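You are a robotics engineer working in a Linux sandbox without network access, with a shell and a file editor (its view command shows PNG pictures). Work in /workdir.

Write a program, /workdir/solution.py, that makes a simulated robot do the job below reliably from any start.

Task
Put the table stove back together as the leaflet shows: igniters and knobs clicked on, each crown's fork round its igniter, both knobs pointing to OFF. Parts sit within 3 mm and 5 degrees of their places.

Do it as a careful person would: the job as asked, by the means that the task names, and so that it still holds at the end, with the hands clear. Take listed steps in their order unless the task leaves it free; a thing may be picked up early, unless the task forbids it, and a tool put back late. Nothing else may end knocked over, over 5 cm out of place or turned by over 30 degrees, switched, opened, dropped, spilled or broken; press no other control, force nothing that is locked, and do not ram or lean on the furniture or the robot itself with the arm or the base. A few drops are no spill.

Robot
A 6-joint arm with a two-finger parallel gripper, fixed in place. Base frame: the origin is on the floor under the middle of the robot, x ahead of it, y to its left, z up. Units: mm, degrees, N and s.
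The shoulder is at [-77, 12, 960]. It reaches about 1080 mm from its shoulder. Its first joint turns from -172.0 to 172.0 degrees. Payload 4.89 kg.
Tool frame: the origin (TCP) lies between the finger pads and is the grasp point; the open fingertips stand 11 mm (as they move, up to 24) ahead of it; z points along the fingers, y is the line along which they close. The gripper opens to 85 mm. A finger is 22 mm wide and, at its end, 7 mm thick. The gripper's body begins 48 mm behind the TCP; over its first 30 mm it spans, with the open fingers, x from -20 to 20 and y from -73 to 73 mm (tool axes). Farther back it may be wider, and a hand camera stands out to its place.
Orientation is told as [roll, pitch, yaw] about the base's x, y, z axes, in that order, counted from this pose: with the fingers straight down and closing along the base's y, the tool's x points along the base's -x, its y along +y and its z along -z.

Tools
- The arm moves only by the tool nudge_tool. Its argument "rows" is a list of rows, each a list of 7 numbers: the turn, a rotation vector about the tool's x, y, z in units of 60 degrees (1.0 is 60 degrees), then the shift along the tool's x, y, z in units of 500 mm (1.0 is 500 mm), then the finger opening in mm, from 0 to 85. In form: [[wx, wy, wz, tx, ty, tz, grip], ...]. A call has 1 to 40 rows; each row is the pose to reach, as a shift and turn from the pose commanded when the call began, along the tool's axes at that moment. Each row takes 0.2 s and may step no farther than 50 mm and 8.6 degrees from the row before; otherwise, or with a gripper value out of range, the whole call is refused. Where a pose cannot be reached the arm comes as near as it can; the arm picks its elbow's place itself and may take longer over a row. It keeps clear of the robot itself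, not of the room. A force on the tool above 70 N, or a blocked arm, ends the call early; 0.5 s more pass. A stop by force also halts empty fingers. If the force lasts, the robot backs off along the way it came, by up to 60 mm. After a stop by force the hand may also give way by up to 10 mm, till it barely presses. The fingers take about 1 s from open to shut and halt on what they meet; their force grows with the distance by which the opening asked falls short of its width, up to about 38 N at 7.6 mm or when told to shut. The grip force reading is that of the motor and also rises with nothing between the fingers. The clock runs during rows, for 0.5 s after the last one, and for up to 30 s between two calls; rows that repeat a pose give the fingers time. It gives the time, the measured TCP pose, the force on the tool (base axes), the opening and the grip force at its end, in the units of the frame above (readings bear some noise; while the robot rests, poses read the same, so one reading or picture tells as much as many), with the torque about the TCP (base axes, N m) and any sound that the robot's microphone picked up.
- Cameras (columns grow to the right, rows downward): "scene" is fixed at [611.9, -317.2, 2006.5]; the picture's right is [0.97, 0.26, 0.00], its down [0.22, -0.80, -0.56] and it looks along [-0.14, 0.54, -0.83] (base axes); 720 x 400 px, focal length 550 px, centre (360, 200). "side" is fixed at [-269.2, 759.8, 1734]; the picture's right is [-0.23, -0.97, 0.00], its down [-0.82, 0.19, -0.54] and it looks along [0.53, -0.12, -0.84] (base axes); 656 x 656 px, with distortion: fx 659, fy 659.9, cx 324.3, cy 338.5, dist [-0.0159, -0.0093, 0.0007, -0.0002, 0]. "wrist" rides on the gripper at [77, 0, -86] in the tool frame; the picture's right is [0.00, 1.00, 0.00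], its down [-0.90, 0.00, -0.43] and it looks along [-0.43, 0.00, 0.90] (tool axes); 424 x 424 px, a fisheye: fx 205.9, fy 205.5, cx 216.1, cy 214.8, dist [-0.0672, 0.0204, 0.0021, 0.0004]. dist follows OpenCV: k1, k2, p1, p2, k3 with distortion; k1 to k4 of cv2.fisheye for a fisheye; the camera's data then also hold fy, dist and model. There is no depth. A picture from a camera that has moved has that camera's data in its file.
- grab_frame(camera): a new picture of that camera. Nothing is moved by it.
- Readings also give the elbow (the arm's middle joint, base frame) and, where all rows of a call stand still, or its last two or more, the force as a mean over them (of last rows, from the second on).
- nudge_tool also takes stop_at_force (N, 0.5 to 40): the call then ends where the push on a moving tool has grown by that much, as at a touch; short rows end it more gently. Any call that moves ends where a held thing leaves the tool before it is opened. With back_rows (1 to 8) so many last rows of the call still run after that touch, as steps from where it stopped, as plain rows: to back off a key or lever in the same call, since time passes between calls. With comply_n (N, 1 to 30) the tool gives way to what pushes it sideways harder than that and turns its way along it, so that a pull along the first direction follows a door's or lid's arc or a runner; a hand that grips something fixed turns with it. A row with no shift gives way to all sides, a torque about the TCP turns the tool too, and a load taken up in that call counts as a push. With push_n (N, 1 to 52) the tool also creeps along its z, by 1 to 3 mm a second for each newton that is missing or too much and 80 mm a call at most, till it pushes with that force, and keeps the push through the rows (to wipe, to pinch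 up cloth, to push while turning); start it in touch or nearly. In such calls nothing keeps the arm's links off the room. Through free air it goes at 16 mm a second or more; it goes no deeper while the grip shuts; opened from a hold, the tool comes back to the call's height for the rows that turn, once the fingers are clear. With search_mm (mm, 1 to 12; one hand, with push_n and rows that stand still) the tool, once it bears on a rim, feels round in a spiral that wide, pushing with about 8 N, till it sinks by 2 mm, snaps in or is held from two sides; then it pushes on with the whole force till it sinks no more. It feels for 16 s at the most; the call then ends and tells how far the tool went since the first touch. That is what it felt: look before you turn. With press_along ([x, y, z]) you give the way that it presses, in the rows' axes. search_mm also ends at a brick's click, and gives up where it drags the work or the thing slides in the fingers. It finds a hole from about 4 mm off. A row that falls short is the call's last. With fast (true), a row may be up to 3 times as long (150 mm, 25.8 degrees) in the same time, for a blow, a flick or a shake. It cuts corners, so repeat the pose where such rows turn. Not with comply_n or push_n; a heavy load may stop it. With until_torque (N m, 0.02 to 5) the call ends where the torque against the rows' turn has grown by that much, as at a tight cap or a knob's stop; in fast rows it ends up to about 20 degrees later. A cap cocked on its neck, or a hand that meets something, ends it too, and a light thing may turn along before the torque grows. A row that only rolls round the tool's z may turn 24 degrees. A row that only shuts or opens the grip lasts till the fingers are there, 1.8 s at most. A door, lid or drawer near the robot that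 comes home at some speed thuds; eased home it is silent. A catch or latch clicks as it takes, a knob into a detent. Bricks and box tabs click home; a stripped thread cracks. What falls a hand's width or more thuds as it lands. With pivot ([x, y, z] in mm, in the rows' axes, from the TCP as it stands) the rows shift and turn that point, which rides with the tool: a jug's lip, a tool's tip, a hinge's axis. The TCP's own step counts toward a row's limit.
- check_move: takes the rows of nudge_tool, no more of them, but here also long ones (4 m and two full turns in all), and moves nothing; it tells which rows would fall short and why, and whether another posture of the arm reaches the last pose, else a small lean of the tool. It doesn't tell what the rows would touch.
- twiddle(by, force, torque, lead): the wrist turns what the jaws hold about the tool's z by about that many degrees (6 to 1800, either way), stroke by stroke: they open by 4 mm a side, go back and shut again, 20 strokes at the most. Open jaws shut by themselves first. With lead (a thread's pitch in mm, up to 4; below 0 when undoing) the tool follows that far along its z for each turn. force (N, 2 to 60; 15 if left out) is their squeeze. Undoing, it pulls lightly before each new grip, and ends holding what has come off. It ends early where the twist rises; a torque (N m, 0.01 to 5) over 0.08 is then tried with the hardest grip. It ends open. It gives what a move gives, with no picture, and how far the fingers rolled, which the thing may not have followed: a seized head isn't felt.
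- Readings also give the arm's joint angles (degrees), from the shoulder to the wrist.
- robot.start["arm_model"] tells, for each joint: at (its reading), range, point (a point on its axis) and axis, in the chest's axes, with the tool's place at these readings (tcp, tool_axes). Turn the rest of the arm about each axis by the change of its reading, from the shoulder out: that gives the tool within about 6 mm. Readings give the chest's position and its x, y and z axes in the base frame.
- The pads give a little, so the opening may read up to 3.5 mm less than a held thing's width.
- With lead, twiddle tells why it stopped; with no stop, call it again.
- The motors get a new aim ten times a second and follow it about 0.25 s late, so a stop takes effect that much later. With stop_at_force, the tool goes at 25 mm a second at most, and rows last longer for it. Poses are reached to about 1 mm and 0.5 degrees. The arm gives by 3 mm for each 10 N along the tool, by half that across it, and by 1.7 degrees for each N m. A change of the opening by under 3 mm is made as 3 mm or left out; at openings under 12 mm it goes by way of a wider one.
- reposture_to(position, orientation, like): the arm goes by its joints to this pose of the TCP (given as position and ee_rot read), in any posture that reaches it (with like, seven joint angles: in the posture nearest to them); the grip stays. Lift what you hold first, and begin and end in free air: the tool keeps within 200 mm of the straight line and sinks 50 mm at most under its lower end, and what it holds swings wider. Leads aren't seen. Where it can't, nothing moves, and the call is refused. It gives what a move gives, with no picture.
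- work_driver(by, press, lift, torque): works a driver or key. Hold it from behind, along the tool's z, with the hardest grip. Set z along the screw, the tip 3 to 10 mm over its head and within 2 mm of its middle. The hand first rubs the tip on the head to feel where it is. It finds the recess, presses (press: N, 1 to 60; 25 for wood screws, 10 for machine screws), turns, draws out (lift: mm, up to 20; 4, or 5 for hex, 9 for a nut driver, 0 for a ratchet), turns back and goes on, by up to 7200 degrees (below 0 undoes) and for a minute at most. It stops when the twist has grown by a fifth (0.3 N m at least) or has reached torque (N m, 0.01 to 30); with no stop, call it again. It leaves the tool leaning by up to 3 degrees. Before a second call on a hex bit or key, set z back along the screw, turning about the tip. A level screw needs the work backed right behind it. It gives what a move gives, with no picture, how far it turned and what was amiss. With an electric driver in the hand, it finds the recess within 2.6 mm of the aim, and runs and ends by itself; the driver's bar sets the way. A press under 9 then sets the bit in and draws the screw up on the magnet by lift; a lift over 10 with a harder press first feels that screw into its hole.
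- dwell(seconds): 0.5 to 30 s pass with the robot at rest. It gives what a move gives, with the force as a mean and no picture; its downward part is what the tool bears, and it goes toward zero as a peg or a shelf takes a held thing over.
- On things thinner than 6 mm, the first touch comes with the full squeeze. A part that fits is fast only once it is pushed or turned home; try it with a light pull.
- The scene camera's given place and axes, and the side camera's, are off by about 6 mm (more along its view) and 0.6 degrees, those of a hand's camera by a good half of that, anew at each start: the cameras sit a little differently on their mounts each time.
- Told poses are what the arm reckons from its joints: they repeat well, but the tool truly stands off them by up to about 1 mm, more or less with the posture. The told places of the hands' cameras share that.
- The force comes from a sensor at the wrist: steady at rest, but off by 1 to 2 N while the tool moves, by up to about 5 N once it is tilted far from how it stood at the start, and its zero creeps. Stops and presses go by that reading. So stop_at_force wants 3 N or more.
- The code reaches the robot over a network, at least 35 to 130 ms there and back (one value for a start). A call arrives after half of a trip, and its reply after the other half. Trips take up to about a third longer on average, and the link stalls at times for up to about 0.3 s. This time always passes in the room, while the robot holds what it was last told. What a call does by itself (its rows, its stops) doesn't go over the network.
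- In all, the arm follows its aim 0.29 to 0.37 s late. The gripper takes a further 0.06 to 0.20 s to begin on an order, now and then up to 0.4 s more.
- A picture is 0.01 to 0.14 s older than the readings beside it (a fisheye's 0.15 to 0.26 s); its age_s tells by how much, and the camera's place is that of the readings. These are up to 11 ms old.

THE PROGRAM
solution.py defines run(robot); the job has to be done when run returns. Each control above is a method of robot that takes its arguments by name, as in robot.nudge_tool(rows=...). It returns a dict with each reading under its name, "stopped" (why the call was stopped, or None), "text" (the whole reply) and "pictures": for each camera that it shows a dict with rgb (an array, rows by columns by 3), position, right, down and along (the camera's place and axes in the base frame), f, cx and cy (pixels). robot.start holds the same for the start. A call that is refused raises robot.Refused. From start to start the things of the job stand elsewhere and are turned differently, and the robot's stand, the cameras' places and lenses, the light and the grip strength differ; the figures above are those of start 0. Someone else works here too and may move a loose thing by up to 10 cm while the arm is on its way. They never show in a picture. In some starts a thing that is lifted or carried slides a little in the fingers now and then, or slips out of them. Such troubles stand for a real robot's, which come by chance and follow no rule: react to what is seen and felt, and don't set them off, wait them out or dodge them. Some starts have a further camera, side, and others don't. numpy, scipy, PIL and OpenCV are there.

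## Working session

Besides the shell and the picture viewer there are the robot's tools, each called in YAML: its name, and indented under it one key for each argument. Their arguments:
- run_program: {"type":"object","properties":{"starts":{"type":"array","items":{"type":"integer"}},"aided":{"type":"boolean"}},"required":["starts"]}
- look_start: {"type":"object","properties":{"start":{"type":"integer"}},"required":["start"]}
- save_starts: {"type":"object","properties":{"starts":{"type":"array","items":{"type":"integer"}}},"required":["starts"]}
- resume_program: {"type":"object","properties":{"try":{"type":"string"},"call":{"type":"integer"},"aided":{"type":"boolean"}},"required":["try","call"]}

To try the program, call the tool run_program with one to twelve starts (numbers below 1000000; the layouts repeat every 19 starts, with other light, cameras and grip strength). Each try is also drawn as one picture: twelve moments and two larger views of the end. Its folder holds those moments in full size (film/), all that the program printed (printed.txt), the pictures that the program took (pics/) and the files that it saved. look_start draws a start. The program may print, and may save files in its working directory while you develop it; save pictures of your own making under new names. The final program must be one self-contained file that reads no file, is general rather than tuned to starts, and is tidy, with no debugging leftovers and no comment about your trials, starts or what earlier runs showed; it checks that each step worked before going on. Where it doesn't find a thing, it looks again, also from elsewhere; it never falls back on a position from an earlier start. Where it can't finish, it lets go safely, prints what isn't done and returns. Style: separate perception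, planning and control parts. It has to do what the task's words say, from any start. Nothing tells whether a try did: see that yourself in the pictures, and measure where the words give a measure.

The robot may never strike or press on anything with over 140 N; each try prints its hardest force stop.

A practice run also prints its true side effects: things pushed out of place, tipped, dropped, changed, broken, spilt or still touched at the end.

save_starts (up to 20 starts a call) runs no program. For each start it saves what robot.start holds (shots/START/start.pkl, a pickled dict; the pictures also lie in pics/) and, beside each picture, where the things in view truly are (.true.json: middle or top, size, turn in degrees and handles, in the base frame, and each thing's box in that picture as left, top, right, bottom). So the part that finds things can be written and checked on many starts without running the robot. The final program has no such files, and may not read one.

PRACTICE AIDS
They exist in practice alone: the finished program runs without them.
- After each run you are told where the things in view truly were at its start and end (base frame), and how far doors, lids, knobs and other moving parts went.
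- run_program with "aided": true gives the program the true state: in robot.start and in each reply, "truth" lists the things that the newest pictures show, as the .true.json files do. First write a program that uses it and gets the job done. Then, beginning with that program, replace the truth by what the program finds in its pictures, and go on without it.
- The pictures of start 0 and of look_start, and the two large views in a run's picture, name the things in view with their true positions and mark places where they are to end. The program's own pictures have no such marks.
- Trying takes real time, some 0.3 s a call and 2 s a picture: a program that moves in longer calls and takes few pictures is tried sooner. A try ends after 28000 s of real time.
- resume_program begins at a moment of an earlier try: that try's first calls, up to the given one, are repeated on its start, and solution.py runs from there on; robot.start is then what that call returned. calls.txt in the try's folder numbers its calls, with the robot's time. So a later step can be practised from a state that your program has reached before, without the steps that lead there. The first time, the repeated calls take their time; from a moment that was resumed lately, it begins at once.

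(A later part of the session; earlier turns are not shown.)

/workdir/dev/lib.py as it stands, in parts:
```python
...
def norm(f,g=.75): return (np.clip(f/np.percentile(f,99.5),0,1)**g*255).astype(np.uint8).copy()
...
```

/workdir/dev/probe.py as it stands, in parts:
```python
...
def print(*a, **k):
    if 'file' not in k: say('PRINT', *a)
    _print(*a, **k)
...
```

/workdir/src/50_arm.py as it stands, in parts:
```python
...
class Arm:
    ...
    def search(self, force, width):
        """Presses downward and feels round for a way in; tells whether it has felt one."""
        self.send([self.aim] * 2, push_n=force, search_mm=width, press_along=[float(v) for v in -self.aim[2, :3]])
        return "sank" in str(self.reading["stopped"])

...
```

```bash
cd /workdir; awk '/===== large burner.s drip/{p=1} /===== small burner.s drip/{exit} p{print}' runs/028_start114/log.txt | cut -c1-235; awk '/===== large burner.s mixer/{p=1} /===== large burner.s crown/{exit} p{print}' runs/028_start114/log.txt | grep -v "call\|hold" | cut -c1-200;  awk '/===== large burner.s mixer/{p=1} /===== large burner.s crown/{exit} p{print}' runs/028_start120/log.txt | grep -v "call\|hold" | cut -c1-200; head -2 runs/028_start120/log.txt
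```

```text
[169 t339] ===== large burner's drip ring
[174 t348] examine [40, 41] hint 0.70 drip ring at [434.6 -63.6 -46.4] tilt 0 score 0.52 ERR [ 1.1 -0.2 -0.2] truetilt 0 18s
[174 t348] plan seats=True cost 3.1 graspcost 0.0 open 15 lean 14 posture [410.4   8.2] took 11.5
[181 t390] PRINT large burner's drip ring: the drip ring has slipped out of the fingers
[186 t398] examine [43, 44] hint 0.90 drip ring at [441.8 -64.5 -46.6] tilt 0 score 0.54 ERR [ 0.5 -0.9 -0.5] truetilt 0 18s
[186 t398] plan seats=True cost 3.1 graspcost 0.0 open 15 lean 14 posture [465.8  -3.5] took 11.7
[193 t441] picked 5.5
[197 t448] hold 46 moved [-0.4  0.3 -0.6] [-0.5 -0.8 -3.3] drip ring at [-101.5   32.1   44.6] tilt 0 score 1.00 ERR [0.6 0.2 0.8] truetilt 1
[197 t448] stovefit True [ 0.2 -0.8 -0.1  0.   0.  -0. ]
[199 t451]    call {'stop_at_force': 4} [-157.     1.3   31.2] F [-0.7, 0.1, 0.3] w 5.5 stopped in row 21: F
[200 t456]    call {'push_n': 10, 'search_mm': 4} [-165.1   -5.    27.6] F [0.0, -1.8, 7.6] w 5.5 the tool went since the first touch: [-10.2, 1.1, -1.1]
[200 t472] inserted True [-6.3 -6.   2.6]
[207 t484] NOT SEATED drip ring at [-100.6   35.9    4.1] tilt 0 score 0.14 ERR [10.6  0.5 -5.9] truetilt 4
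[211 t490] examine [49, 50] hint 1.00 drip ring at [-105.5   30.4    8.7] tilt 0 score 0.33 ERR [ 3.2  0.1 -1.3] truetilt 4 137s
[218 t536] examine [51, 52, 53] hint 1.00 drip ring at [-106.3   29.8    8.1] tilt 0 score 0.33 ERR [ 2.2  0.3 -1.9] truetilt 4 174s
[218 t536] plan seats=True cost 3.6 graspcost 0.0 open 15 lean 14 posture [518.5  -5.1] took 10.9
[225 t580] picked 5.5
[229 t584] hold 55 moved [-0.6  0.7 -0.5] [ 0.6 -1.9 -1.7] drip ring at [-100.2   35.9   46.1] tilt 2 score 1.00 ERR [ 0.9  1.2 -0.8] truetilt 2
[231 t587]    call {'stop_at_force': 4} [-32.7  35.6  25.9] F [-0.5, -0.2, 0.6] w 5.5 stopped in row 22: F
[231 t592] inserted True [-0.4  0.8 -0.2]
[238 t604] SEATED drip ring at [-99.7  35.2   5.9] tilt 0 score 0.43 ERR [ 1.2 -0.2  0.1] truetilt 0
[326 t895] ===== large burner's mixer tube
[330 t902] examine [93, 94] hint 0.58 mixer tube at [270.1 -59.6 -39.3] tilt 0 score 0.66 ERR [ 0.7 -0.4 -0.2] truetilt 0 2s
[330 t902] plan seats=True cost 0.7 graspcost 0.0 open 40 lean 0 posture [398.3  -7.3] took 3.0
[337 t919] picked 22.4
[343 t932] inserted True [-0.2  0.7 -0.2]
[349 t942] SEATED mixer tube at [-100.2   35.5   17.6] tilt 0 score 0.52 ERR [ 0.9  0.2 -0.3] truetilt 0
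[349 t942] ===== small burner's mixer tube
[353 t949] examine [99, 100] hint 0.56 mixer tube at [-242.6  -55.6  -39.3] tilt 0 score 0.46 ERR [ 0.9 -0.  -0.2] truetilt 0 2s
[353 t949] plan seats=True cost 0.9 graspcost 0.0 open 40 lean 0 posture [568.4  45.2] took 2.0
[360 t964] picked 22.0
[366 t976] inserted True [ 0.2 -0.  -0.2]
[372 t986] SEATED mixer tube at [100.3  34.8  17.6] tilt 0 score 0.48 ERR [ 0.8 -0.1 -0.3] truetilt 0
[281 t740] ===== large burner's mixer tube
[286 t749] examine [78, 79] hint 0.53 mixer tube at [ 351.5 -170.3  -47.2] tilt 0 score 0.54 ERR [ 0.4 -0.5 -0.8] truetilt 0 3s
[286 t749] plan seats=True cost 0.7 graspcost 0.0 open 40 lean 0 posture [397.1  -0.4] took 2.8
[293 t767] picked 24.0
[299 t780] inserted True [-0.7  0.1 -0.5]
[305 t791] SEATED mixer tube at [-100.2   34.5   17.7] tilt 0 score 0.41 ERR [-0.6 -0.3 -1. ] truetilt 0
[305 t791] ===== small burner's mixer tube
[309 t799] examine [84, 85] hint 0.46 mixer tube at [-285.9  -61.8  -39.2] tilt 0 score 0.52 ERR [ 0.  -0.2 -1. ] truetilt 0 3s
[309 t799] plan seats=True cost 0.8 graspcost 0.0 open 40 lean 0 posture [566.6   6.3] took 3.6
[316 t818] picked 24.0
[322 t830] inserted True [-0.6 -0.  -0.3]
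[328 t840] SEATED mixer tube at [99.9 34.8 17.8] tilt 0 score 0.43 ERR [ 0.2 -0.6 -0.9] truetilt 0
[18 t33] stove [423.  507.5 799.2   0.    0.  -45. ] mount [ 1.7  4.5 -0.4 -0.2  0.1 -0.2]
[28 t47] survey 0 26 mats False leaflet True
```

```bash
cd /workdir; awk '/===== small burner.s drip/{p=1} /===== large burner.s mixer/{exit} p{print}' runs/028_start114/log.txt | grep -v "call\|hold" | cut -c1-200; echo; awk '/===== large burner.s drip/{p=1} /===== large burner.s mixer/{exit} p{print}' runs/028_start120/log.txt | grep -v "call\|hold" | cut -c1-200; python3 - <<'EOF'
import glob,re,collections,numpy as np
S=collections.defaultdict(list)
for f in sorted(glob.glob('runs/02[168]*/log.txt')+glob.glob('runs/01[789]*/log.txt')):
    for l in open(f):
        m=re.search(r"examine .*hint \S+ (.*?) at .* score (\S+) ERR \[(.*?)\]",l)
        if m and np.linalg.norm(np.array(m.group(3).split(),float))<5.5: S[m.group(1)].append(float(m.group(2)))
for k,v in S.items(): print(k,len(v),np.percentile(v,[0,5,15,50]).round(2))
EOF
```

```text
[238 t604] ===== small burner's drip ring
[243 t613] examine [58, 59] hint 0.48 drip ring at [-409.9  -75.9  -47.2] tilt 0 score 0.39 ERR [ 0.8  0.7 -1. ] truetilt 0 30s
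[249 t655] examine [60, 61, 62] hint 0.48 drip ring at [-410.   -75.7  -47.5] tilt 0 score 0.40 ERR [ 0.9  0.9 -1.3] truetilt 0 39s
[260 t702] survey 0 23 mats True leaflet True
[264 t710] examine [68, 69] hint 0.44 drip ring at [-410.1  -75.9  -46.9] tilt 0 score 0.36 ERR [ 0.6  0.8 -0.7] truetilt 0 28s
[295 t771] survey 1 23 mats True leaflet True
[299 t780] examine [84, 85] hint 0.51 drip ring at [-409.9  -75.9  -47.4] tilt 0 score 0.40 ERR [ 0.8  0.6 -1.2] truetilt 0 34s
[306 t825] examine [86, 87, 88] hint 0.51 drip ring at [-409.9  -75.6  -47.6] tilt 0 score 0.43 ERR [ 1.   0.8 -1.3] truetilt 0 21s
[306 t825] plan seats=True cost 3.1 graspcost 0.0 open 15 lean 14 posture [699.3  -5.5] took 7.9
[313 t868] picked 2.9
[319 t883] inserted True [-0.6  0.6 -0.4]
[326 t895] SEATED drip ring at [99.4 35.5  5.9] tilt 0 score 0.43 ERR [ 0.8 -0.3  0. ] truetilt 0

[174 t373] ===== large burner's drip ring
[179 t382] examine [40, 41] hint 0.65 drip ring at [410.  -75.6 -46.5] tilt 0 score 0.43 ERR [-0.3 -0.5 -1.2] truetilt 0 17s
[179 t382] plan seats=True cost 3.1 graspcost 0.0 open 15 lean 14 posture [522.7   0.7] took 10.4
[186 t423] picked 5.5
[192 t439] inserted True [0.3 0.1 0.3]
[199 t452] SEATED drip ring at [-99.2  35.6   5.6] tilt 0 score 0.43 ERR [ 1.2 -0.  -1.1] truetilt 0
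[199 t452] ===== small burner's drip ring
[204 t461] examine [46, 47] hint 0.45 drip ring at [-409.8  -74.9  -47.1] tilt 0 score 0.36 ERR [ 0.4 -0.5 -1.8] truetilt 0 38s
[216 t508] survey 0 23 mats False leaflet True
[220 t524] examine [53, 54] hint 0.42 drip ring at [-410.   -74.8  -47.2] tilt 0 score 0.36 ERR [ 0.3 -0.3 -1.9] truetilt 0 39s
[250 t591] survey 1 23 mats False leaflet True
[254 t621] examine [69, 70] hint 0.48 drip ring at [-409.8  -75.   -47.1] tilt 0 score 0.35 ERR [ 0.3 -0.7 -1.8] truetilt 0 36s
[261 t667] examine [71, 72, 73] hint 0.48 drip ring at [-409.7  -74.9  -47.4] tilt 0 score 0.36 ERR [ 0.4 -0.6 -2. ] truetilt 0 49s
[261 t667] plan seats=True cost 3.1 graspcost 0.0 open 15 lean 14 posture [641.2   2.5] took 11.4
[268 t712] picked 2.9
[274 t728] inserted True [-0.5  0.2 -0. ]
[281 t740] SEATED drip ring at [99.5 35.6  5.7] tilt 0 score 0.41 ERR [ 0.5  0.2 -0.9] truetilt 0
igniter 231 [0.2  0.27 0.41 0.56]
drip ring 91 [0.33 0.36 0.41 0.52]
mixer tube 83 [0.46 0.5  0.55 0.65]
large crown 34 [0.44 0.48 0.52 0.59]
small crown 44 [0.36 0.38 0.56 0.6 ]
large cap 38 [0.53 0.64 0.66 0.77]
small cap 46 [0.57 0.7  0.75 0.82]
pan support 72 [0.7  0.74 0.76 0.81]
knob 86 [0.53 0.63 0.65 0.78]
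```

```bash
cd /workdir && ls src && wc -l src/*.py && cat build.sh && cat src/60_job.py
```

```text
00_head.py
10_geometry.py
20_models.py
30_vision.py
33_room.py
35_search.py
40_planning.py
50_arm.py
60_job.py
    11 src/00_head.py
   230 src/10_geometry.py
   180 src/20_models.py
   191 src/30_vision.py
   198 src/33_room.py
   413 src/35_search.py
   375 src/40_planning.py
   123 src/50_arm.py
   368 src/60_job.py
  2089 total
#!/bin/bash
cd /workdir; cat src/*.py > solution.py; [ "$1" = dev ] && cat dev/probe.py >> solution.py; python3 -c "import ast;ast.parse(open('solution.py').read())"; wc -l solution.py


# ======================================================================================
# Control: the job
# ======================================================================================

MOVES_PER_PART = 16
MOST_SURVEYS = 9
HINTS_PER_SURVEY = 6

# How far a part may have slid down the fingers without the hand's camera showing it.
UNSEEN_SLIDE = 6.0

# Where a part is tried, one after the other: off its seat along x and y, and turned about z.
OFFSETS = ((0, 0, 0), (0, 0, 0), (0, 0, 2), (0, 0, -2), (1.3, 0, 0), (-1.3, 0, 0), (0, 1.3, 0), (0, -1.3, 0))


class Finder:
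    """Moves the hand's camera about to find the stove and its parts."""

    def __init__(self, arm, planner, room):
        self.arm, self.planner, self.room = arm, planner, room
        self.surveys = 0

    def places_to_seek_stove(self):
        pictures = self.arm.robot.start["pictures"]
        views = [View(picture) for name, picture in pictures.items() if name != "wrist"]
        yield from (pose[:3, 3] for pose in stove_guesses(views)[:3])
        for azimuth in (45, 10, 80, -25, 115, -60):
            yield apply(turn(z=azimuth), [600, 0, USUAL_STOVE_TOP])

    def find_stove(self):
        """Finds the stove, and by it the exact place of the camera on the hand."""
        for place in self.places_to_seek_stove():
            with suppress(Setback):
                view = self.arm.look_from(self.planner.stove_viewpoint(place))
                self.room.stove = spot_stove(view)
                if self.room.stove is None:
                    continue
                views = [view] + [self.arm.look_from(pose) for pose in self.planner.calibration_viewpoints()]
                result = calibrate(self.room.stove, views)
                if result:
                    self.room.stove, self.arm.mount = result
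                    return
        raise GaveUp("the stove was not found")

    def check_stove(self, view):
        """Corrects the stove's pose by a view of it; tells whether it still stood where it was."""
        room, held = self.room, self.arm.held
        covers = room.covers()[1:] + ([(held.model, view.tool @ held.pose)] if held else [])
        result = fit(STOVE, room.stove, [view], [0.7, 0.7, 0.2, 0.02, 0.02, 0.15], (4, 3, 2, 1.5), covers)
        if result.support[0] > 0.3:
            room.stove = result.pose
            return True
        stove = spot_stove(self.arm.look_from(self.planner.stove_viewpoint(room.stove[:3, 3])))
        if stove is not None and gap(stove, room.stove)[0] > 4:
            room.stove = shift(*stove[:2, 3], room.top) @ turn(z=heading(stove[:3, 0]))
        return False

    def views_from(self, poses):
        self.arm.opening = FULL_OPENING
        return self.arm.look_from_all(poses)

    def close_views(self, hint, distance=100):
        poses = self.planner.close_viewpoints(hint, distance)
        return self.views_from(sorted(poses, key=lambda pose: gap(self.arm.aim, pose)[1]))

    def survey(self, tier, model=None):
        """Looks over the whole table for the parts of one kind, or else beside the stove for all parts."""
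        room = self.room
        views = self.views_from(self.planner.survey_viewpoints(tier))
        self.surveys += 1
        if room.mats is None:
            room.mats = spot_mats(views, room.row_frame(), room.stove)
        if room.leaflet is None:
            room.leaflet = spot_leaflet(views, room.row_frame(), room.stove)
        wanted = [job.model for job in room.unfitted() if model in (None, job.model)]
        room.loose = [sighting for sighting in room.loose if sighting.model not in wanted]
        found = ranked(sighting for level, has_floor in levels(room)[:None if model else 1]
                       for sighting in spot_parts(wanted, views, room, level, has_floor))
        room.loose += distinct(found, 15)[:HINTS_PER_SURVEY] if model else found

    def examine(self, hint, views):
        """The part at the hint, or else the best of its kind round about."""
        if len(views) < 2:
            return hint._replace(score=0.0)
        inspection = Inspection(hint.model, views, self.room)
        sighting = inspection.near(hint, 20)
        if hint.score == PLACED and sighting.score > FAINT and apart(sighting, hint) < 20 and hint.model is IGNITER:
            return sighting._replace(score=max(sighting.score, SURE))
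        return sighting if sighting.score >= SURE else ranked([sighting, inspection.near(hint, 130)])[0]

    def inspect(self, hint):
        """Looks closely for a part, and from more sides where in doubt; gives the sighting and the views."""
        views = self.close_views(hint)
        sighting = self.examine(hint, views)
        if sighting.score < SURE and hint.score > 0.45:
            wide = self.views_from(self.planner.wide_viewpoints(hint))
            sighting = ranked([self.examine(hint, wide), sighting])[0]
        if sighting.score > FAINT and apart(sighting, hint) > 25:
            views = self.close_views(sighting)
            sighting = self.examine(sighting, views)
        return sighting, views

    def locate(self, model):
        """A loose part of this kind and the views that show it; looks from new places while none is sure.

        A doubtful one will do if it is near where one was known to be, or if two surveys show no better.
        """
        room, doubtful, will_do = self.room, [], False
        for tier in (0, 1, 2, None):
            for hint in room.hints(model):
                expected = room.is_well_known(hint)
                if will_do and not expected:
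                    break
                sighting, views = self.inspect(hint)
                room.forget(hint)
                if sighting.score >= SURE:
                    room.note(sighting._replace(score=max(hint.score, sighting.score)))
                    return sighting, views
                if sighting.score > LIKELY:
                    doubtful.append((sighting, views))
                    will_do |= expected
            exhausted = tier is None or self.surveys >= MOST_SURVEYS
            if doubtful and (will_do or tier == 2 or exhausted):
                sighting, views = max(doubtful, key=lambda pair: pair[0].score)
                room.note(sighting)
                return sighting, views
            if exhausted:
                raise GaveUp(f"no {model.name} was found")
            room.upset |= tier > 0 and not doubtful
            self.survey(tier, model)

    def right_way_round(self, igniter, views):
        """The igniter with its z axis pointing away from the end that has the socket."""
        if is_lying(igniter.pose):
            views = [self.arm.look_from(pose) for pose in self.planner.end_viewpoints(igniter)]
            foot, top = (socket_darkness(igniter.pose, view) for view in views)
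            wrong = top > foot
        else:
            socket_up = np.mean([socket_darkness(igniter.pose, view) for view in views]) > 0.39
            wrong = socket_up == (tilt_of(igniter.pose) < 90)
        return igniter._replace(pose=IGNITER.end_for_end(igniter.pose)) if wrong else igniter

    def is_in_place(self, job, views):
        sighting = Inspection(job.model, views, self.room).on_seat(job)
        return sighting.score > 0.2 and self.room.is_seated(job, sighting)


class Assembler:
    """Fits the parts one after the other."""

    def __init__(self, robot):
        self.room = Room(np.add(robot.start["chest position"], robot.start["arm_model"]["point"][0]))
        self.planner = Planner(self.room)
        self.arm = Arm(robot, self.planner, self.room)
        self.finder = Finder(self.arm, self.planner, self.room)

    def close_on(self, tool, grasp, approach):
        """Lowers the open fingers round a part and shuts them; tells what is amiss, if anything."""
        arm = self.arm
        arm.move([backed(tool, approach)])
        if not arm.feel(tool, 4):
            if gap(arm.pose, tool)[0] > 3.5:
                return "met something beside"
            arm.move([backed(arm.aim, 0.7)])
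        arm.grip(0)
        if not -4 < arm.width - grasp.width < 2.5:
            arm.grip(grasp.opening)
            return "not closed on"
        return None

    def pick(self, sighting, grasp, views):
        arm, room, model = self.arm, self.room, sighting.model
        tips = apply(sighting.pose @ grasp.tool, hand_points(grasp.opening))[:, 2].min()
        approach = apply(sighting.pose, model.hull)[:, 2].max() + 12 - tips
        arm.opening = grasp.opening
        room.misses.append((sighting, sighting.pose @ grasp.tool))
        view = arm.look_from(backed(sighting.pose @ grasp.tool, approach))
        if fit(model, sighting.pose, [view], [1] * 6, (3, 2), room.covers()).support[0] < min(0.2, sighting.score / 3):
            raise Setback(f"the {model.name} is no longer where it was seen")
        tool = Inspection(model, views + [view], room).refined(sighting.pose) @ grasp.tool
        trouble = self.close_on(tool, grasp, approach)
        if trouble:
            arm.move([backed(arm.aim, approach)], 10)
            raise Setback(f"the fingers have {trouble} the {model.name}")
        miss = untwist(inverse(arm.pose) @ tool)
        arm.held = Hold(model, shift(miss[0], 0, miss[2]) @ inverse(grasp.tool), grasp.width)
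        room.forget(sighting)
        room.misses.clear()
        arm.move([backed(arm.aim, approach)], 8)

    def release(self):
        """Lets go of the held part and draws the hand back; gives the part as it was let go."""
        sighting = self.arm.carried
        self.arm.let_go(round(self.arm.held.width) + 7)
        self.arm.move([backed(self.arm.aim, 30)], 8)
        return sighting

    def hand_at(self, goals):
        """The hand's pose that brings the held part to one of the goals."""
        tool, _ = self.planner.placing(self.arm.held, goals, self.room.things())
        if tool is None:
            raise Setback(f"the {self.arm.held.model.name} can't be set down as it is held")
        return tool

    def put_down(self, goals):
        tool = self.hand_at(goals)
        self.arm.travel(raised(tool, 10))
        self.arm.aim = self.arm.pose
        self.arm.feel(raised(tool, -6), 3, step=2)
        self.room.note(self.release())

    def check_hold(self, view):
        self.arm.held = self.arm.held._replace(pose=spot_held(self.arm.held, view))

    def hand_at_seat(self, job):
        """The hand's pose that seats the held part, turned as little as can be from how it is now."""
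        seat, held = self.room.seat(job).pose, self.arm.held.pose
        spin = heading((inverse(seat) @ self.arm.pose @ held)[:3, 0])
        if job.model.symmetry:
            spin -= wrap(spin, job.model.symmetry)
        return seat @ turn(z=spin) @ inverse(held)

    def insert(self, job):
        """Brings the held part down on its seat and presses it home; tells whether it went in."""
        arm, seating = self.arm, SEATINGS[job.model]
        tool, hover = self.hand_at(self.planner.seats(job)), seating.depth + 6
        for offset in OFFSETS:
            view = arm.look_from(raised(tool, hover))
            self.check_hold(view)
            if not self.finder.check_stove(view):
                tool = self.hand_at(self.planner.seats(job))
                continue
            tool = self.hand_at_seat(job)
            aim = tool @ arm.held.pose @ shift(*offset[:2]) @ turn(z=offset[2]) @ inverse(arm.held.pose)
            arm.move([raised(aim, hover)])
            self.room.clicked.discard(job)
            arm.feel(raised(aim, -5), 4, step=2)
            slack = seating.slack
            if arm.pose[2, 3] - tool[2, 3] > slack and seating.slides and arm.search(10, 4):
                slack += UNSEEN_SLIDE
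            if arm.pose[2, 3] - tool[2, 3] < slack and self.press_home(job):
                return True
            arm.aim = arm.pose
            arm.move([raised(arm.aim, max(3, tool[2, 3] + hover - arm.aim[2, 3]))], 5)
        return False

    def press_home(self, job):
        """Presses on the gripped part if it has yet to click; tells whether it is home."""
        if self.room.is_unclicked(job):
            self.arm.feel(raised(self.arm.aim, -22), 24, step=1.5)
        if self.room.is_unclicked(job):
            self.arm.search(28, 3)
        return not self.room.is_unclicked(job)

    def click_again(self, job):
        """Presses a part that has sprung off its catch home where it stands; if that fails, it counts as loose."""
        arm, room, seat = self.arm, self.room, self.room.seat(job)
        print(f"{job.name}: it has sprung off, and is pressed on again")
        room.fitted.remove(job)
        grasp = top_grasp(job.model)
        tool, arm.opening = seat.pose @ grasp.tool, grasp.opening
        with suppress(Setback):
            arm.travel(backed(tool, 25))
            if not self.close_on(tool, grasp, 25):
                self.press_home(job)
                arm.grip(grasp.opening)
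            arm.move([backed(arm.aim, 25)], 8)
        if room.is_unclicked(job):
            room.note(seat)
        else:
            room.fitted.append(job)

    def check_seat(self, job):
        """Tells whether the part is seen on its seat; if not, it counts as loose again."""
        seat = self.room.seat(job)
        if self.finder.is_in_place(job, self.finder.close_views(seat, distance=70)):
            return True
        self.room.note(seat)
        self.room.upset = True
        return False

    def advance(self, job):
        """Makes one move with a part; tells whether that has fitted it."""
        sighting, views = self.finder.locate(job.model)
        if self.room.is_seated(job, sighting) and not self.room.is_unclicked(job):
            self.room.forget(sighting)
            return True
        if job.model is IGNITER and (not is_lying(sighting.pose) or self.planner.shows_both_ends(sighting)):
            sighting = self.finder.right_way_round(sighting, views)
        plan = self.planner.plan(job, sighting)
        if plan.grasp is None:
            self.room.note_unreachable(sighting)
            raise Setback(f"what looks like the {job.model.name} is out of reach")
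        self.pick(sighting, plan.grasp, views)
        if not plan.seats:
            self.put_down(plan.goals)
            return False
        if not self.insert(job):
            raise Setback("it would not go in")
        self.release()
        return self.check_seat(job)

    def empty_hand(self, job):
        if self.arm.held:
            self.put_down(self.planner.aside(job, self.arm.carried))

    def fit_part(self, job):
        for _ in range(MOVES_PER_PART):
            try:
                self.empty_hand(job)
                if self.advance(job):
                    self.room.fitted.append(job)
                    self.room.upset = False
                    return
            except Setback as setback:
                print(f"{job.name}: {setback}")
                if isinstance(setback, Slip):
                    self.room.note_fall(setback.model, setback.point)
        raise GaveUp(f"the {job.name} could not be fitted")

    def fit_all(self):
        """Fits what is still loose, in the leaflet's order."""
        for _ in range(2 * len(JOBS)):
            for job in self.room.unfitted()[:1]:
                self.fit_part(job)
            for job in list(filter(self.room.is_unclicked, self.room.fitted)):
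                self.click_again(job)
        if self.room.unfitted():
            raise GaveUp("parts keep coming off")

    def recheck(self):
        """Looks over the parts that lie on top; those that are out of place count as loose again."""
        for job in JOBS:
            if job.model in (*CAPS, SUPPORT, KNOB):
                self.room.fitted.remove(job)
                if self.check_seat(job):
                    self.room.fitted.append(job)

    def assemble(self):
        self.finder.find_stove()
        self.finder.survey(0)
        self.fit_all()
        self.recheck()
        self.fit_all()

    def withdraw(self):
        """Sets down what is still held, and lifts the empty hand clear."""
        arm = self.arm
        if arm.held:
            with suppress(Setback):
                self.empty_hand(self.room.unfitted()[0])
        if arm.held:
            with suppress(Setback):
                arm.feel(raised(arm.aim, -250), 4)
            arm.let_go(round(arm.width) + 10)
        arm.move([self.planner.within_reach(raised(arm.aim, max(0, self.room.top + 220 - arm.aim[2, 3])))], 20)


def run(robot):
    assembler = Assembler(robot)
    try:
        assembler.assemble()
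        print("The stove is assembled.")
    except GaveUp as trouble:
        print(f"Stopped, as {trouble}. Not fitted: {', '.join(job.name for job in assembler.room.unfitted())}.")
    assembler.withdraw()
```

```bash
cd /workdir && cat src/00_head.py src/10_geometry.py src/20_models.py
```

```text
"""Reassembles a two-burner table stove as its leaflet shows."""

import re
from collections import namedtuple
from contextlib import suppress
from functools import lru_cache
from itertools import combinations, product

import cv2
import numpy as np
from scipy.spatial.transform import Rotation


# ======================================================================================
# Geometry
# ======================================================================================

UP = np.array([0.0, 0.0, 1.0])


def unit(v):
    v = np.asarray(v, float)
    return v / (np.linalg.norm(v, axis=-1, keepdims=True) + 1e-12)


def wrap(angle, period=360.0):
    return (angle + period / 2) % period - period / 2


def heading(v):
    return float(np.degrees(np.arctan2(v[1], v[0])))


def angle_between(a, b):
    return float(np.degrees(np.arccos(np.clip(unit(a) @ unit(b), -1, 1))))


def shift(x=0.0, y=0.0, z=0.0):
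    pose = np.eye(4)
    pose[:3, 3] = x, y, z
    return pose


def turn(x=0.0, y=0.0, z=0.0):
    """The pose turned by a rotation vector in degrees."""
    pose = np.eye(4)
    pose[:3, :3] = cv2.Rodrigues(np.radians([x, y, z]).astype(float))[0]
    return pose


def twist(step):
    """A pose from three shifts and a rotation vector."""
    return shift(*step[:3]) @ turn(*step[3:])


def untwist(pose):
    return np.r_[pose[:3, 3], Rotation.from_matrix(pose[:3, :3]).as_rotvec(degrees=True)]


def inverse(pose):
    result = np.eye(4)
    result[:3, :3] = pose[:3, :3].T
    result[:3, 3] = -pose[:3, :3].T @ pose[:3, 3]
    return result


def apply(pose, points):
    return np.asarray(points, float) @ pose[:3, :3].T + pose[:3, 3]


def frame(origin, z, x):
    """The pose at origin with the given z axis, and its x axis as near to x as can be."""
    z = unit(z)
    y = unit(np.cross(z, x))
    pose = shift(*origin)
    pose[:3, :3] = np.column_stack([np.cross(y, z), y, z])
    return pose


def blend(a, b, share):
    return a @ twist(untwist(inverse(a) @ b) * share)


def gap(a, b):
    """Distance and angle between two poses."""
    step = untwist(inverse(a) @ b)
    return float(np.linalg.norm(step[:3])), float(np.linalg.norm(step[3:]))


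def tilt_of(pose):
    return angle_between(pose[:3, 2], UP)


def raised(pose, height):
    return shift(z=height) @ pose


def spins(step):
    return [turn(z=angle) for angle in range(0, 360, step)]


def ramp(value, nought, one):
    return float(np.clip((value - nought) / (one - nought), 0, 1))


def is_lying(pose):
    return 45 < tilt_of(pose) < 135


def slab_span(origins, directions, low, high):
    """Where rays enter and leave the space between low and high, axis by axis."""
    directions = np.where(np.abs(directions) < 1e-9, 1e-9, directions)
    a, b = (low - origins) / directions, (high - origins) / directions
    return np.minimum(a, b), np.maximum(a, b)


def circle_span(origins, directions, radius):
    """Where rays enter and leave an endless cylinder round the z axis."""
    a = np.sum(directions[:, :2] ** 2, 1) + 1e-12
    b = np.sum(origins[:, :2] * directions[:, :2], 1)
    square = b * b - a * (np.sum(origins[:, :2] ** 2, 1) - radius ** 2)
    root = np.sqrt(np.maximum(square, 0))
    return (np.where(square > 0, (-b - root) / a, np.inf),
            np.where(square > 0, (-b + root) / a, np.inf))


def circle(radius, z, spacing):
    """Points on a level circle and its direction at each."""
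    angles = np.linspace(0, 2 * np.pi, max(12, int(2 * np.pi * radius / spacing)), endpoint=False)
    c, s = np.cos(angles), np.sin(angles)
    return np.column_stack([radius * c, radius * s, z + 0 * c]), np.column_stack([-s, c, 0 * c])


def segment(a, b, spacing):
    """Points on a line, clear of its ends, and its direction at each."""
    a, b = np.asarray(a, float), np.asarray(b, float)
    count = max(1, int(np.linalg.norm(b - a) / spacing))
    shares = (np.arange(count) + 1.0) / (count + 1)
    return a + shares[:, None] * (b - a), np.tile(unit(b - a), (count, 1))


class Round:
    """An upright cylinder, with or without a bore."""

    def __init__(self, radius, low, high, bore=0.0, at=(0.0, 0.0), shade=None, spacing=None):
        self.radius, self.low, self.high, self.bore = radius, low, high, bore
        self.top = high
        self.pose, self.shade, self.spacing = shift(*at), shade, spacing

    def edges(self, eye, spacing):
        lines = [circle(self.radius, self.high, spacing)]
        if self.bore:
            lines.append(circle(self.bore, self.high, spacing))
        if self.high > self.low:
            lines.append(circle(self.radius, self.low, spacing))
            if self.bore:
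                lines.append(circle(self.bore, self.low, spacing))
            distance = np.hypot(*eye[:2])
            if distance > 1.5 * self.radius:
                for side in (-1, 1):
                    angle = np.arctan2(eye[1], eye[0]) + side * np.arccos(self.radius / distance)
                    x, y = self.radius * np.cos(angle), self.radius * np.sin(angle)
                    lines.append(segment([x, y, self.low], [x, y, self.high], spacing))
        return lines

    def core(self):
        """Points well inside."""
        radius = (self.radius + self.bore) / 2
        return np.vstack([circle(radius, z, radius)[0] for z in np.linspace(self.low, self.high, 5)[1:4]])

    def blocks(self, origins, directions):
        start, end = slab_span(origins[:, 2], directions[:, 2], self.low, self.high)
        enter, leave = circle_span(origins, directions, self.radius)
        start, end = np.maximum(np.maximum(start, enter), 0), np.minimum(end, leave)
        if not self.bore:
            return end >= start
        enter, leave = circle_span(origins, directions, self.bore)
        return (np.minimum(end, enter) >= start) | (end >= np.maximum(start, leave))

    def distance(self, points):
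        radial = np.hypot(points[:, 0], points[:, 1])
        sideways = radial - self.radius
        if self.bore:
            sideways = np.maximum(sideways, self.bore - radial)
        excess = np.column_stack([sideways, np.maximum(self.low - points[:, 2], points[:, 2] - self.high)])
        return np.linalg.norm(np.maximum(excess, 0), axis=1) + np.minimum(excess.max(1), 0)


class Lip(Round):
    """A wall round a bore, of which only some circles (radius, height) show as edges."""

    def __init__(self, radius, low, high, bore, circles):
        super().__init__(radius, low, high, bore)
        self.circles = circles

    def edges(self, eye, spacing):
        return [circle(radius, z, spacing) for radius, z in self.circles]


class Block:
    """A box between two corners."""

    def __init__(self, low, high, pose=np.eye(4), shade=None, spacing=None):
        self.low, self.high = np.minimum(low, high).astype(float), np.maximum(low, high).astype(float)
        self.top = self.high[2]
        self.pose, self.shade, self.spacing = pose, shade, spacing

    def edges(self, eye, spacing):
        return self.lines(spacing)

    @lru_cache(maxsize=None)
    def lines(self, spacing):
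        corners = list(product(*zip(self.low, self.high)))
        return [segment(a, b, spacing) for a, b in combinations(sorted(set(corners)), 2)
                if sum(p != q for p, q in zip(a, b)) == 1]

    def core(self):
        shares = np.linspace(0.15, 0.85, 5)[:, None]
        longest = np.arange(3) == np.argmax(self.high - self.low)
        return self.low + (self.high - self.low) * np.where(longest, shares, 0.5)

    def blocks(self, origins, directions):
        start, end = slab_span(origins, directions, self.low, self.high)
        return end.min(1) >= np.maximum(start.max(1), 0)

    def distance(self, points):
        excess = np.maximum(self.low - points, points - self.high)
        return np.linalg.norm(np.maximum(excess, 0), axis=1) + np.minimum(excess.max(1), 0)


def blocked(solids, origins, directions):
    """Which rays meet one of the solids."""
    result = np.zeros(len(origins), bool)
    for solid in solids:
        back = inverse(solid.pose)
        result |= solid.blocks(apply(back, origins), directions @ back[:3, :3].T)
    return result


def distance_to(solids, points):
    return np.min([solid.distance(apply(inverse(solid.pose), points)) for solid in solids], 0)


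# ======================================================================================
# Models (mm). A part's origin is the middle of its underside, its z points up when fitted.
# The stove's origin is the middle of its top, its x points to the small burner, its y to the back.
# ======================================================================================

BLACK, WHITE, BRASS, METAL = "black", "white", "brass", "metal"

STOVE_HALF = np.array([202.0, 127.0])
STOVE_HEIGHT = 60.0
USUAL_STOVE_TOP = 800.0
MAT_HEIGHT = 8.0
LEAFLET_HALF_WIDTH = 210.0
BURNER_Y, PIN_Y, SPINDLE_Y = 35.0, -1.0, -88.0
Burner = namedtuple("Burner", "name x cup_radius crown_radius")
BURNERS = (Burner("large", -100.0, 26.0, 29.0), Burner("small", 100.0, 20.0, 23.0))


def stove_solids():
    solids = [Block([*-STOVE_HALF, -STOVE_HEIGHT], [*STOVE_HALF, 0], spacing=12)]
    for burner in BURNERS:
        x = burner.x
        solids += [Round(42.3, 0, 3, at=(x, BURNER_Y), spacing=8),
                   Round(burner.cup_radius, 5, 16.5, bore=12.4, at=(x, BURNER_Y), spacing=5),
                   Round(2, 5, 12.3, at=(x, PIN_Y), shade=BRASS),
                   Round(2.9, 0, 11, at=(x, SPINDLE_Y), shade=BRASS),
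                   Round(2, 0, 0, at=(x, SPINDLE_Y + 25))]
        solids += [Round(4.7, 0, 6, at=(x + dx, BURNER_Y + dy), shade=BLACK)
                   for dx, dy in product((-63.2, 63.2), repeat=2)]
    return solids


def mat_solids(margin=0):
    """The drying mats to both sides of the stove, each with its peg; x points away from the robot."""
    mats = [Block([-155 - margin, side * (220 - margin), 0], [185 + margin, side * (500 + margin), MAT_HEIGHT],
                  spacing=8) for side in (-1, 1)]
    return mats + [Round(2 + margin, MAT_HEIGHT, 16, at=(81, side * 265)) for side in (-1, 1)]


def leaflet_band(low, high):
    """A strip of the leaflet, which leans back along x."""
    return Block([0, -LEAFLET_HALF_WIDTH, low], [0, LEAFLET_HALF_WIDTH, high], turn(y=30), spacing=10)


def tip_length(opening):
    """How far the fingertips stand ahead of the TCP."""
    return np.sqrt(57.0 ** 2 - ((opening - 11) / 2) ** 2) - 32.5


@lru_cache(maxsize=None)
def hand_solids(opening):
    """The gripper and its camera in the tool frame."""
    tip, half = tip_length(opening), opening / 2
    solids = [Block([-62, -45, -220], [45, 45, -66]),
              Block([45, -22, -130], [100, 22, -76]),
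              Block([-20, -45 - half * 0.66, -80], [20, 45 + half * 0.66, -48])]
    for side in (-1, 1):
        solids += [Block([-11, side * half, tip - 38], [11, side * (half + 7), tip]),
                   Block([-8, side * half, tip - 38], [8, side * (half + 13), tip - 8]),
                   Block([-14, side * (half + 2), tip - 70], [14, side * (half + 30), tip - 30])]
    return solids


@lru_cache(maxsize=None)
def hand_points(opening):
    return np.vstack([line[0] for solid in hand_solids(opening) for line in solid.lines(5)]
                     + [list(product(*zip(solid.low, solid.high))) for solid in hand_solids(opening)])


def crown_solids(radius):
    """The body and the two prongs of the fork."""
    fork = [Block([side * 6.5, 3 - radius, 3], [side * 10.4, -41, 7], shade=METAL) for side in (-1, 1)]
    return [Round(radius, 0, 20.7, bore=13, shade=METAL)] + fork


def cap_solids(radius):
    return [Round(radius, 8, 14.4, shade=BLACK), Round(11, 0, 8, shade=BLACK)]


def support_solids():
    bars = [([-75, -75, 0], [75, -69, 8]), ([-3, -75, 8], [3, -69, 52]), ([-3, -71, 49], [3, -36, 57.5])]
    return [Block(low, high, turn(z=angle), shade=BLACK, spacing=5)
            for angle in (0, 90, 180, 270) for low, high in bars]


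# A way to lie on a level surface: the pose above it, the height of the edges by which the thing
# is first spotted from above, and the turns at which those edges are tried.
Rest = namedtuple("Rest", "pose face turns")


def standing(face, turns=(0,)):
    return Rest(np.eye(4), face, turns)


def lying(radius, length):
    return Rest(shift(-length / 2, 0, radius) @ turn(y=90), radius, range(0, 180, 15))


def upturned(height, face):
    return Rest(shift(z=height) @ turn(y=180), face, (0,))


class Model:
    """A rigid thing; symmetry is the turn about z after which it is the same, 0 if it is round.

    The unseen solids take up room, but aren't sought in pictures. The rests are the usual ways for
    the thing to lie, the spills are further ones in which a fall may leave it.
    """

    def __init__(self, name, solids, shade=None, rests=(), spills=(), symmetry=0, unseen=()):
        self.name, self.solids, self.shade, self.symmetry = name, solids, shade, symmetry
        self.rests, self.spills = list(rests), list(spills)
        clouds = [apply(solid.pose, np.vstack([line[0] for line in solid.edges(UP, 6)]))
                  for solid in (*solids, *unseen)]
        self.hull = np.vstack(clouds)
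        self.starts = np.cumsum([0] + [len(cloud) for cloud in clouds[:-1]])
        self.core = np.vstack([apply(solid.pose, solid.core()) for solid in solids])
        self.height = np.vstack(clouds[:len(solids)])[:, 2].max()
        self.radius = np.hypot(self.hull[:, 0], self.hull[:, 1]).max()
        self.is_large = self.radius > 50

    def middle(self, pose):
        return apply(pose, [0, 0, self.height / 2])

    def lowest(self, pose):
        return apply(pose, self.hull)[:, 2].min()

    def resting_at(self, pose, point):
        """The pose moved so that the middle is over the point, and the lowest part level with it."""
        return shift(*(point[:2] - self.middle(pose)[:2]), point[2] - self.lowest(pose)) @ pose

    def settled(self, pose, floor):
        """The pose tipped about the middle to the nearest way to rest, and set on the floor."""
        tip = min((tilt_of(rest.pose) - tilt_of(pose) for rest in self.rests + self.spills), key=abs)
        tipped = turn(*tip * unit(np.cross(UP, pose[:3, 2]))) @ pose
        return self.resting_at(tipped, np.r_[self.middle(pose)[:2], floor])

    def end_for_end(self, pose):
        return pose @ shift(z=self.height) @ turn(x=180)


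STOVE = Model("stove", stove_solids(), rests=[standing(3, range(0, 360, 3))], symmetry=360)
MATS = Model("mats", mat_solids(), symmetry=360)
LEAFLET = Model("leaflet", [leaflet_band(0, 297)], symmetry=360,
                unseen=[leaflet_band(height, height) for height in range(30, 297, 30)])
IGNITER = Model("igniter", [Round(5.5, 0, 25, shade=WHITE)], WHITE, [standing(25), lying(5.5, 25)],
                unseen=[Round(1, 25, 29.5)])
RING = Model("drip ring", [Lip(65, 2.6, 10.6, 62, [(65.4, 11), (61.3, 2.2)]),
                           Lip(46, 0.3, 7.4, 43.6, [(43.4, 7.7), (43.5, 0)])], METAL, [standing(10)],
             unseen=[Round(65.6, 0, 0, bore=55)])
TUBE = Model("mixer tube", [Round(12, 0, 26, bore=7, shade=BRASS)], BRASS, [standing(26), lying(12, 26)])
CROWNS = [Model(f"{burner.name} crown", crown_solids(burner.crown_radius), METAL, [standing(20.7)],
                [upturned(20.7, 20.7), lying(burner.crown_radius, 20.7)], symmetry=360) for burner in BURNERS]
CAPS = [Model(f"{burner.name} cap", cap_solids(burner.crown_radius), BLACK, [standing(12)], [upturned(14.4, 4)])
        for burner in BURNERS]
SUPPORT = Model("pan support", support_solids(), BLACK, [standing(4, range(0, 90, 3))], symmetry=90)
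KNOB = Model("knob", [Round(19, 0, 12, shade=BLACK), Block([-5.8, -17.3, 12], [5.8, 17.3, 27], shade=BLACK),
                      Block([-1.7, 2.8, 27], [1.7, 17, 27.3], shade=WHITE)], BLACK, [standing(8)],
             [upturned(27.3, 22), lying(19, 27), Rest(shift(-10, 0, 22) @ turn(y=131), 18, range(0, 360, 30))],
             symmetry=360)


class Job:
    """A part and its seat on the stove."""

    def __init__(self, name, model, seat):
        self.name, self.model, self.seat = name, model, seat
        self.clicks = model in (IGNITER, KNOB)


def leaflet_jobs():
    """The parts and their seats on the stove, in the leaflet's order."""
    steps = [([IGNITER] * 2, PIN_Y, 5), ([RING] * 2, BURNER_Y, 0), ([TUBE] * 2, BURNER_Y, 5),
             (CROWNS, BURNER_Y, 16.7), (CAPS, BURNER_Y, 32), ([SUPPORT] * 2, BURNER_Y, 0), ([KNOB] * 2, SPINDLE_Y, 0)]
    return [Job(f"{burner.name} burner's {model.name.removeprefix(burner.name + ' ')}", model, shift(burner.x, y, z))
            for models, y, z in steps for model, burner in zip(models, BURNERS)]


JOBS = leaflet_jobs()
```

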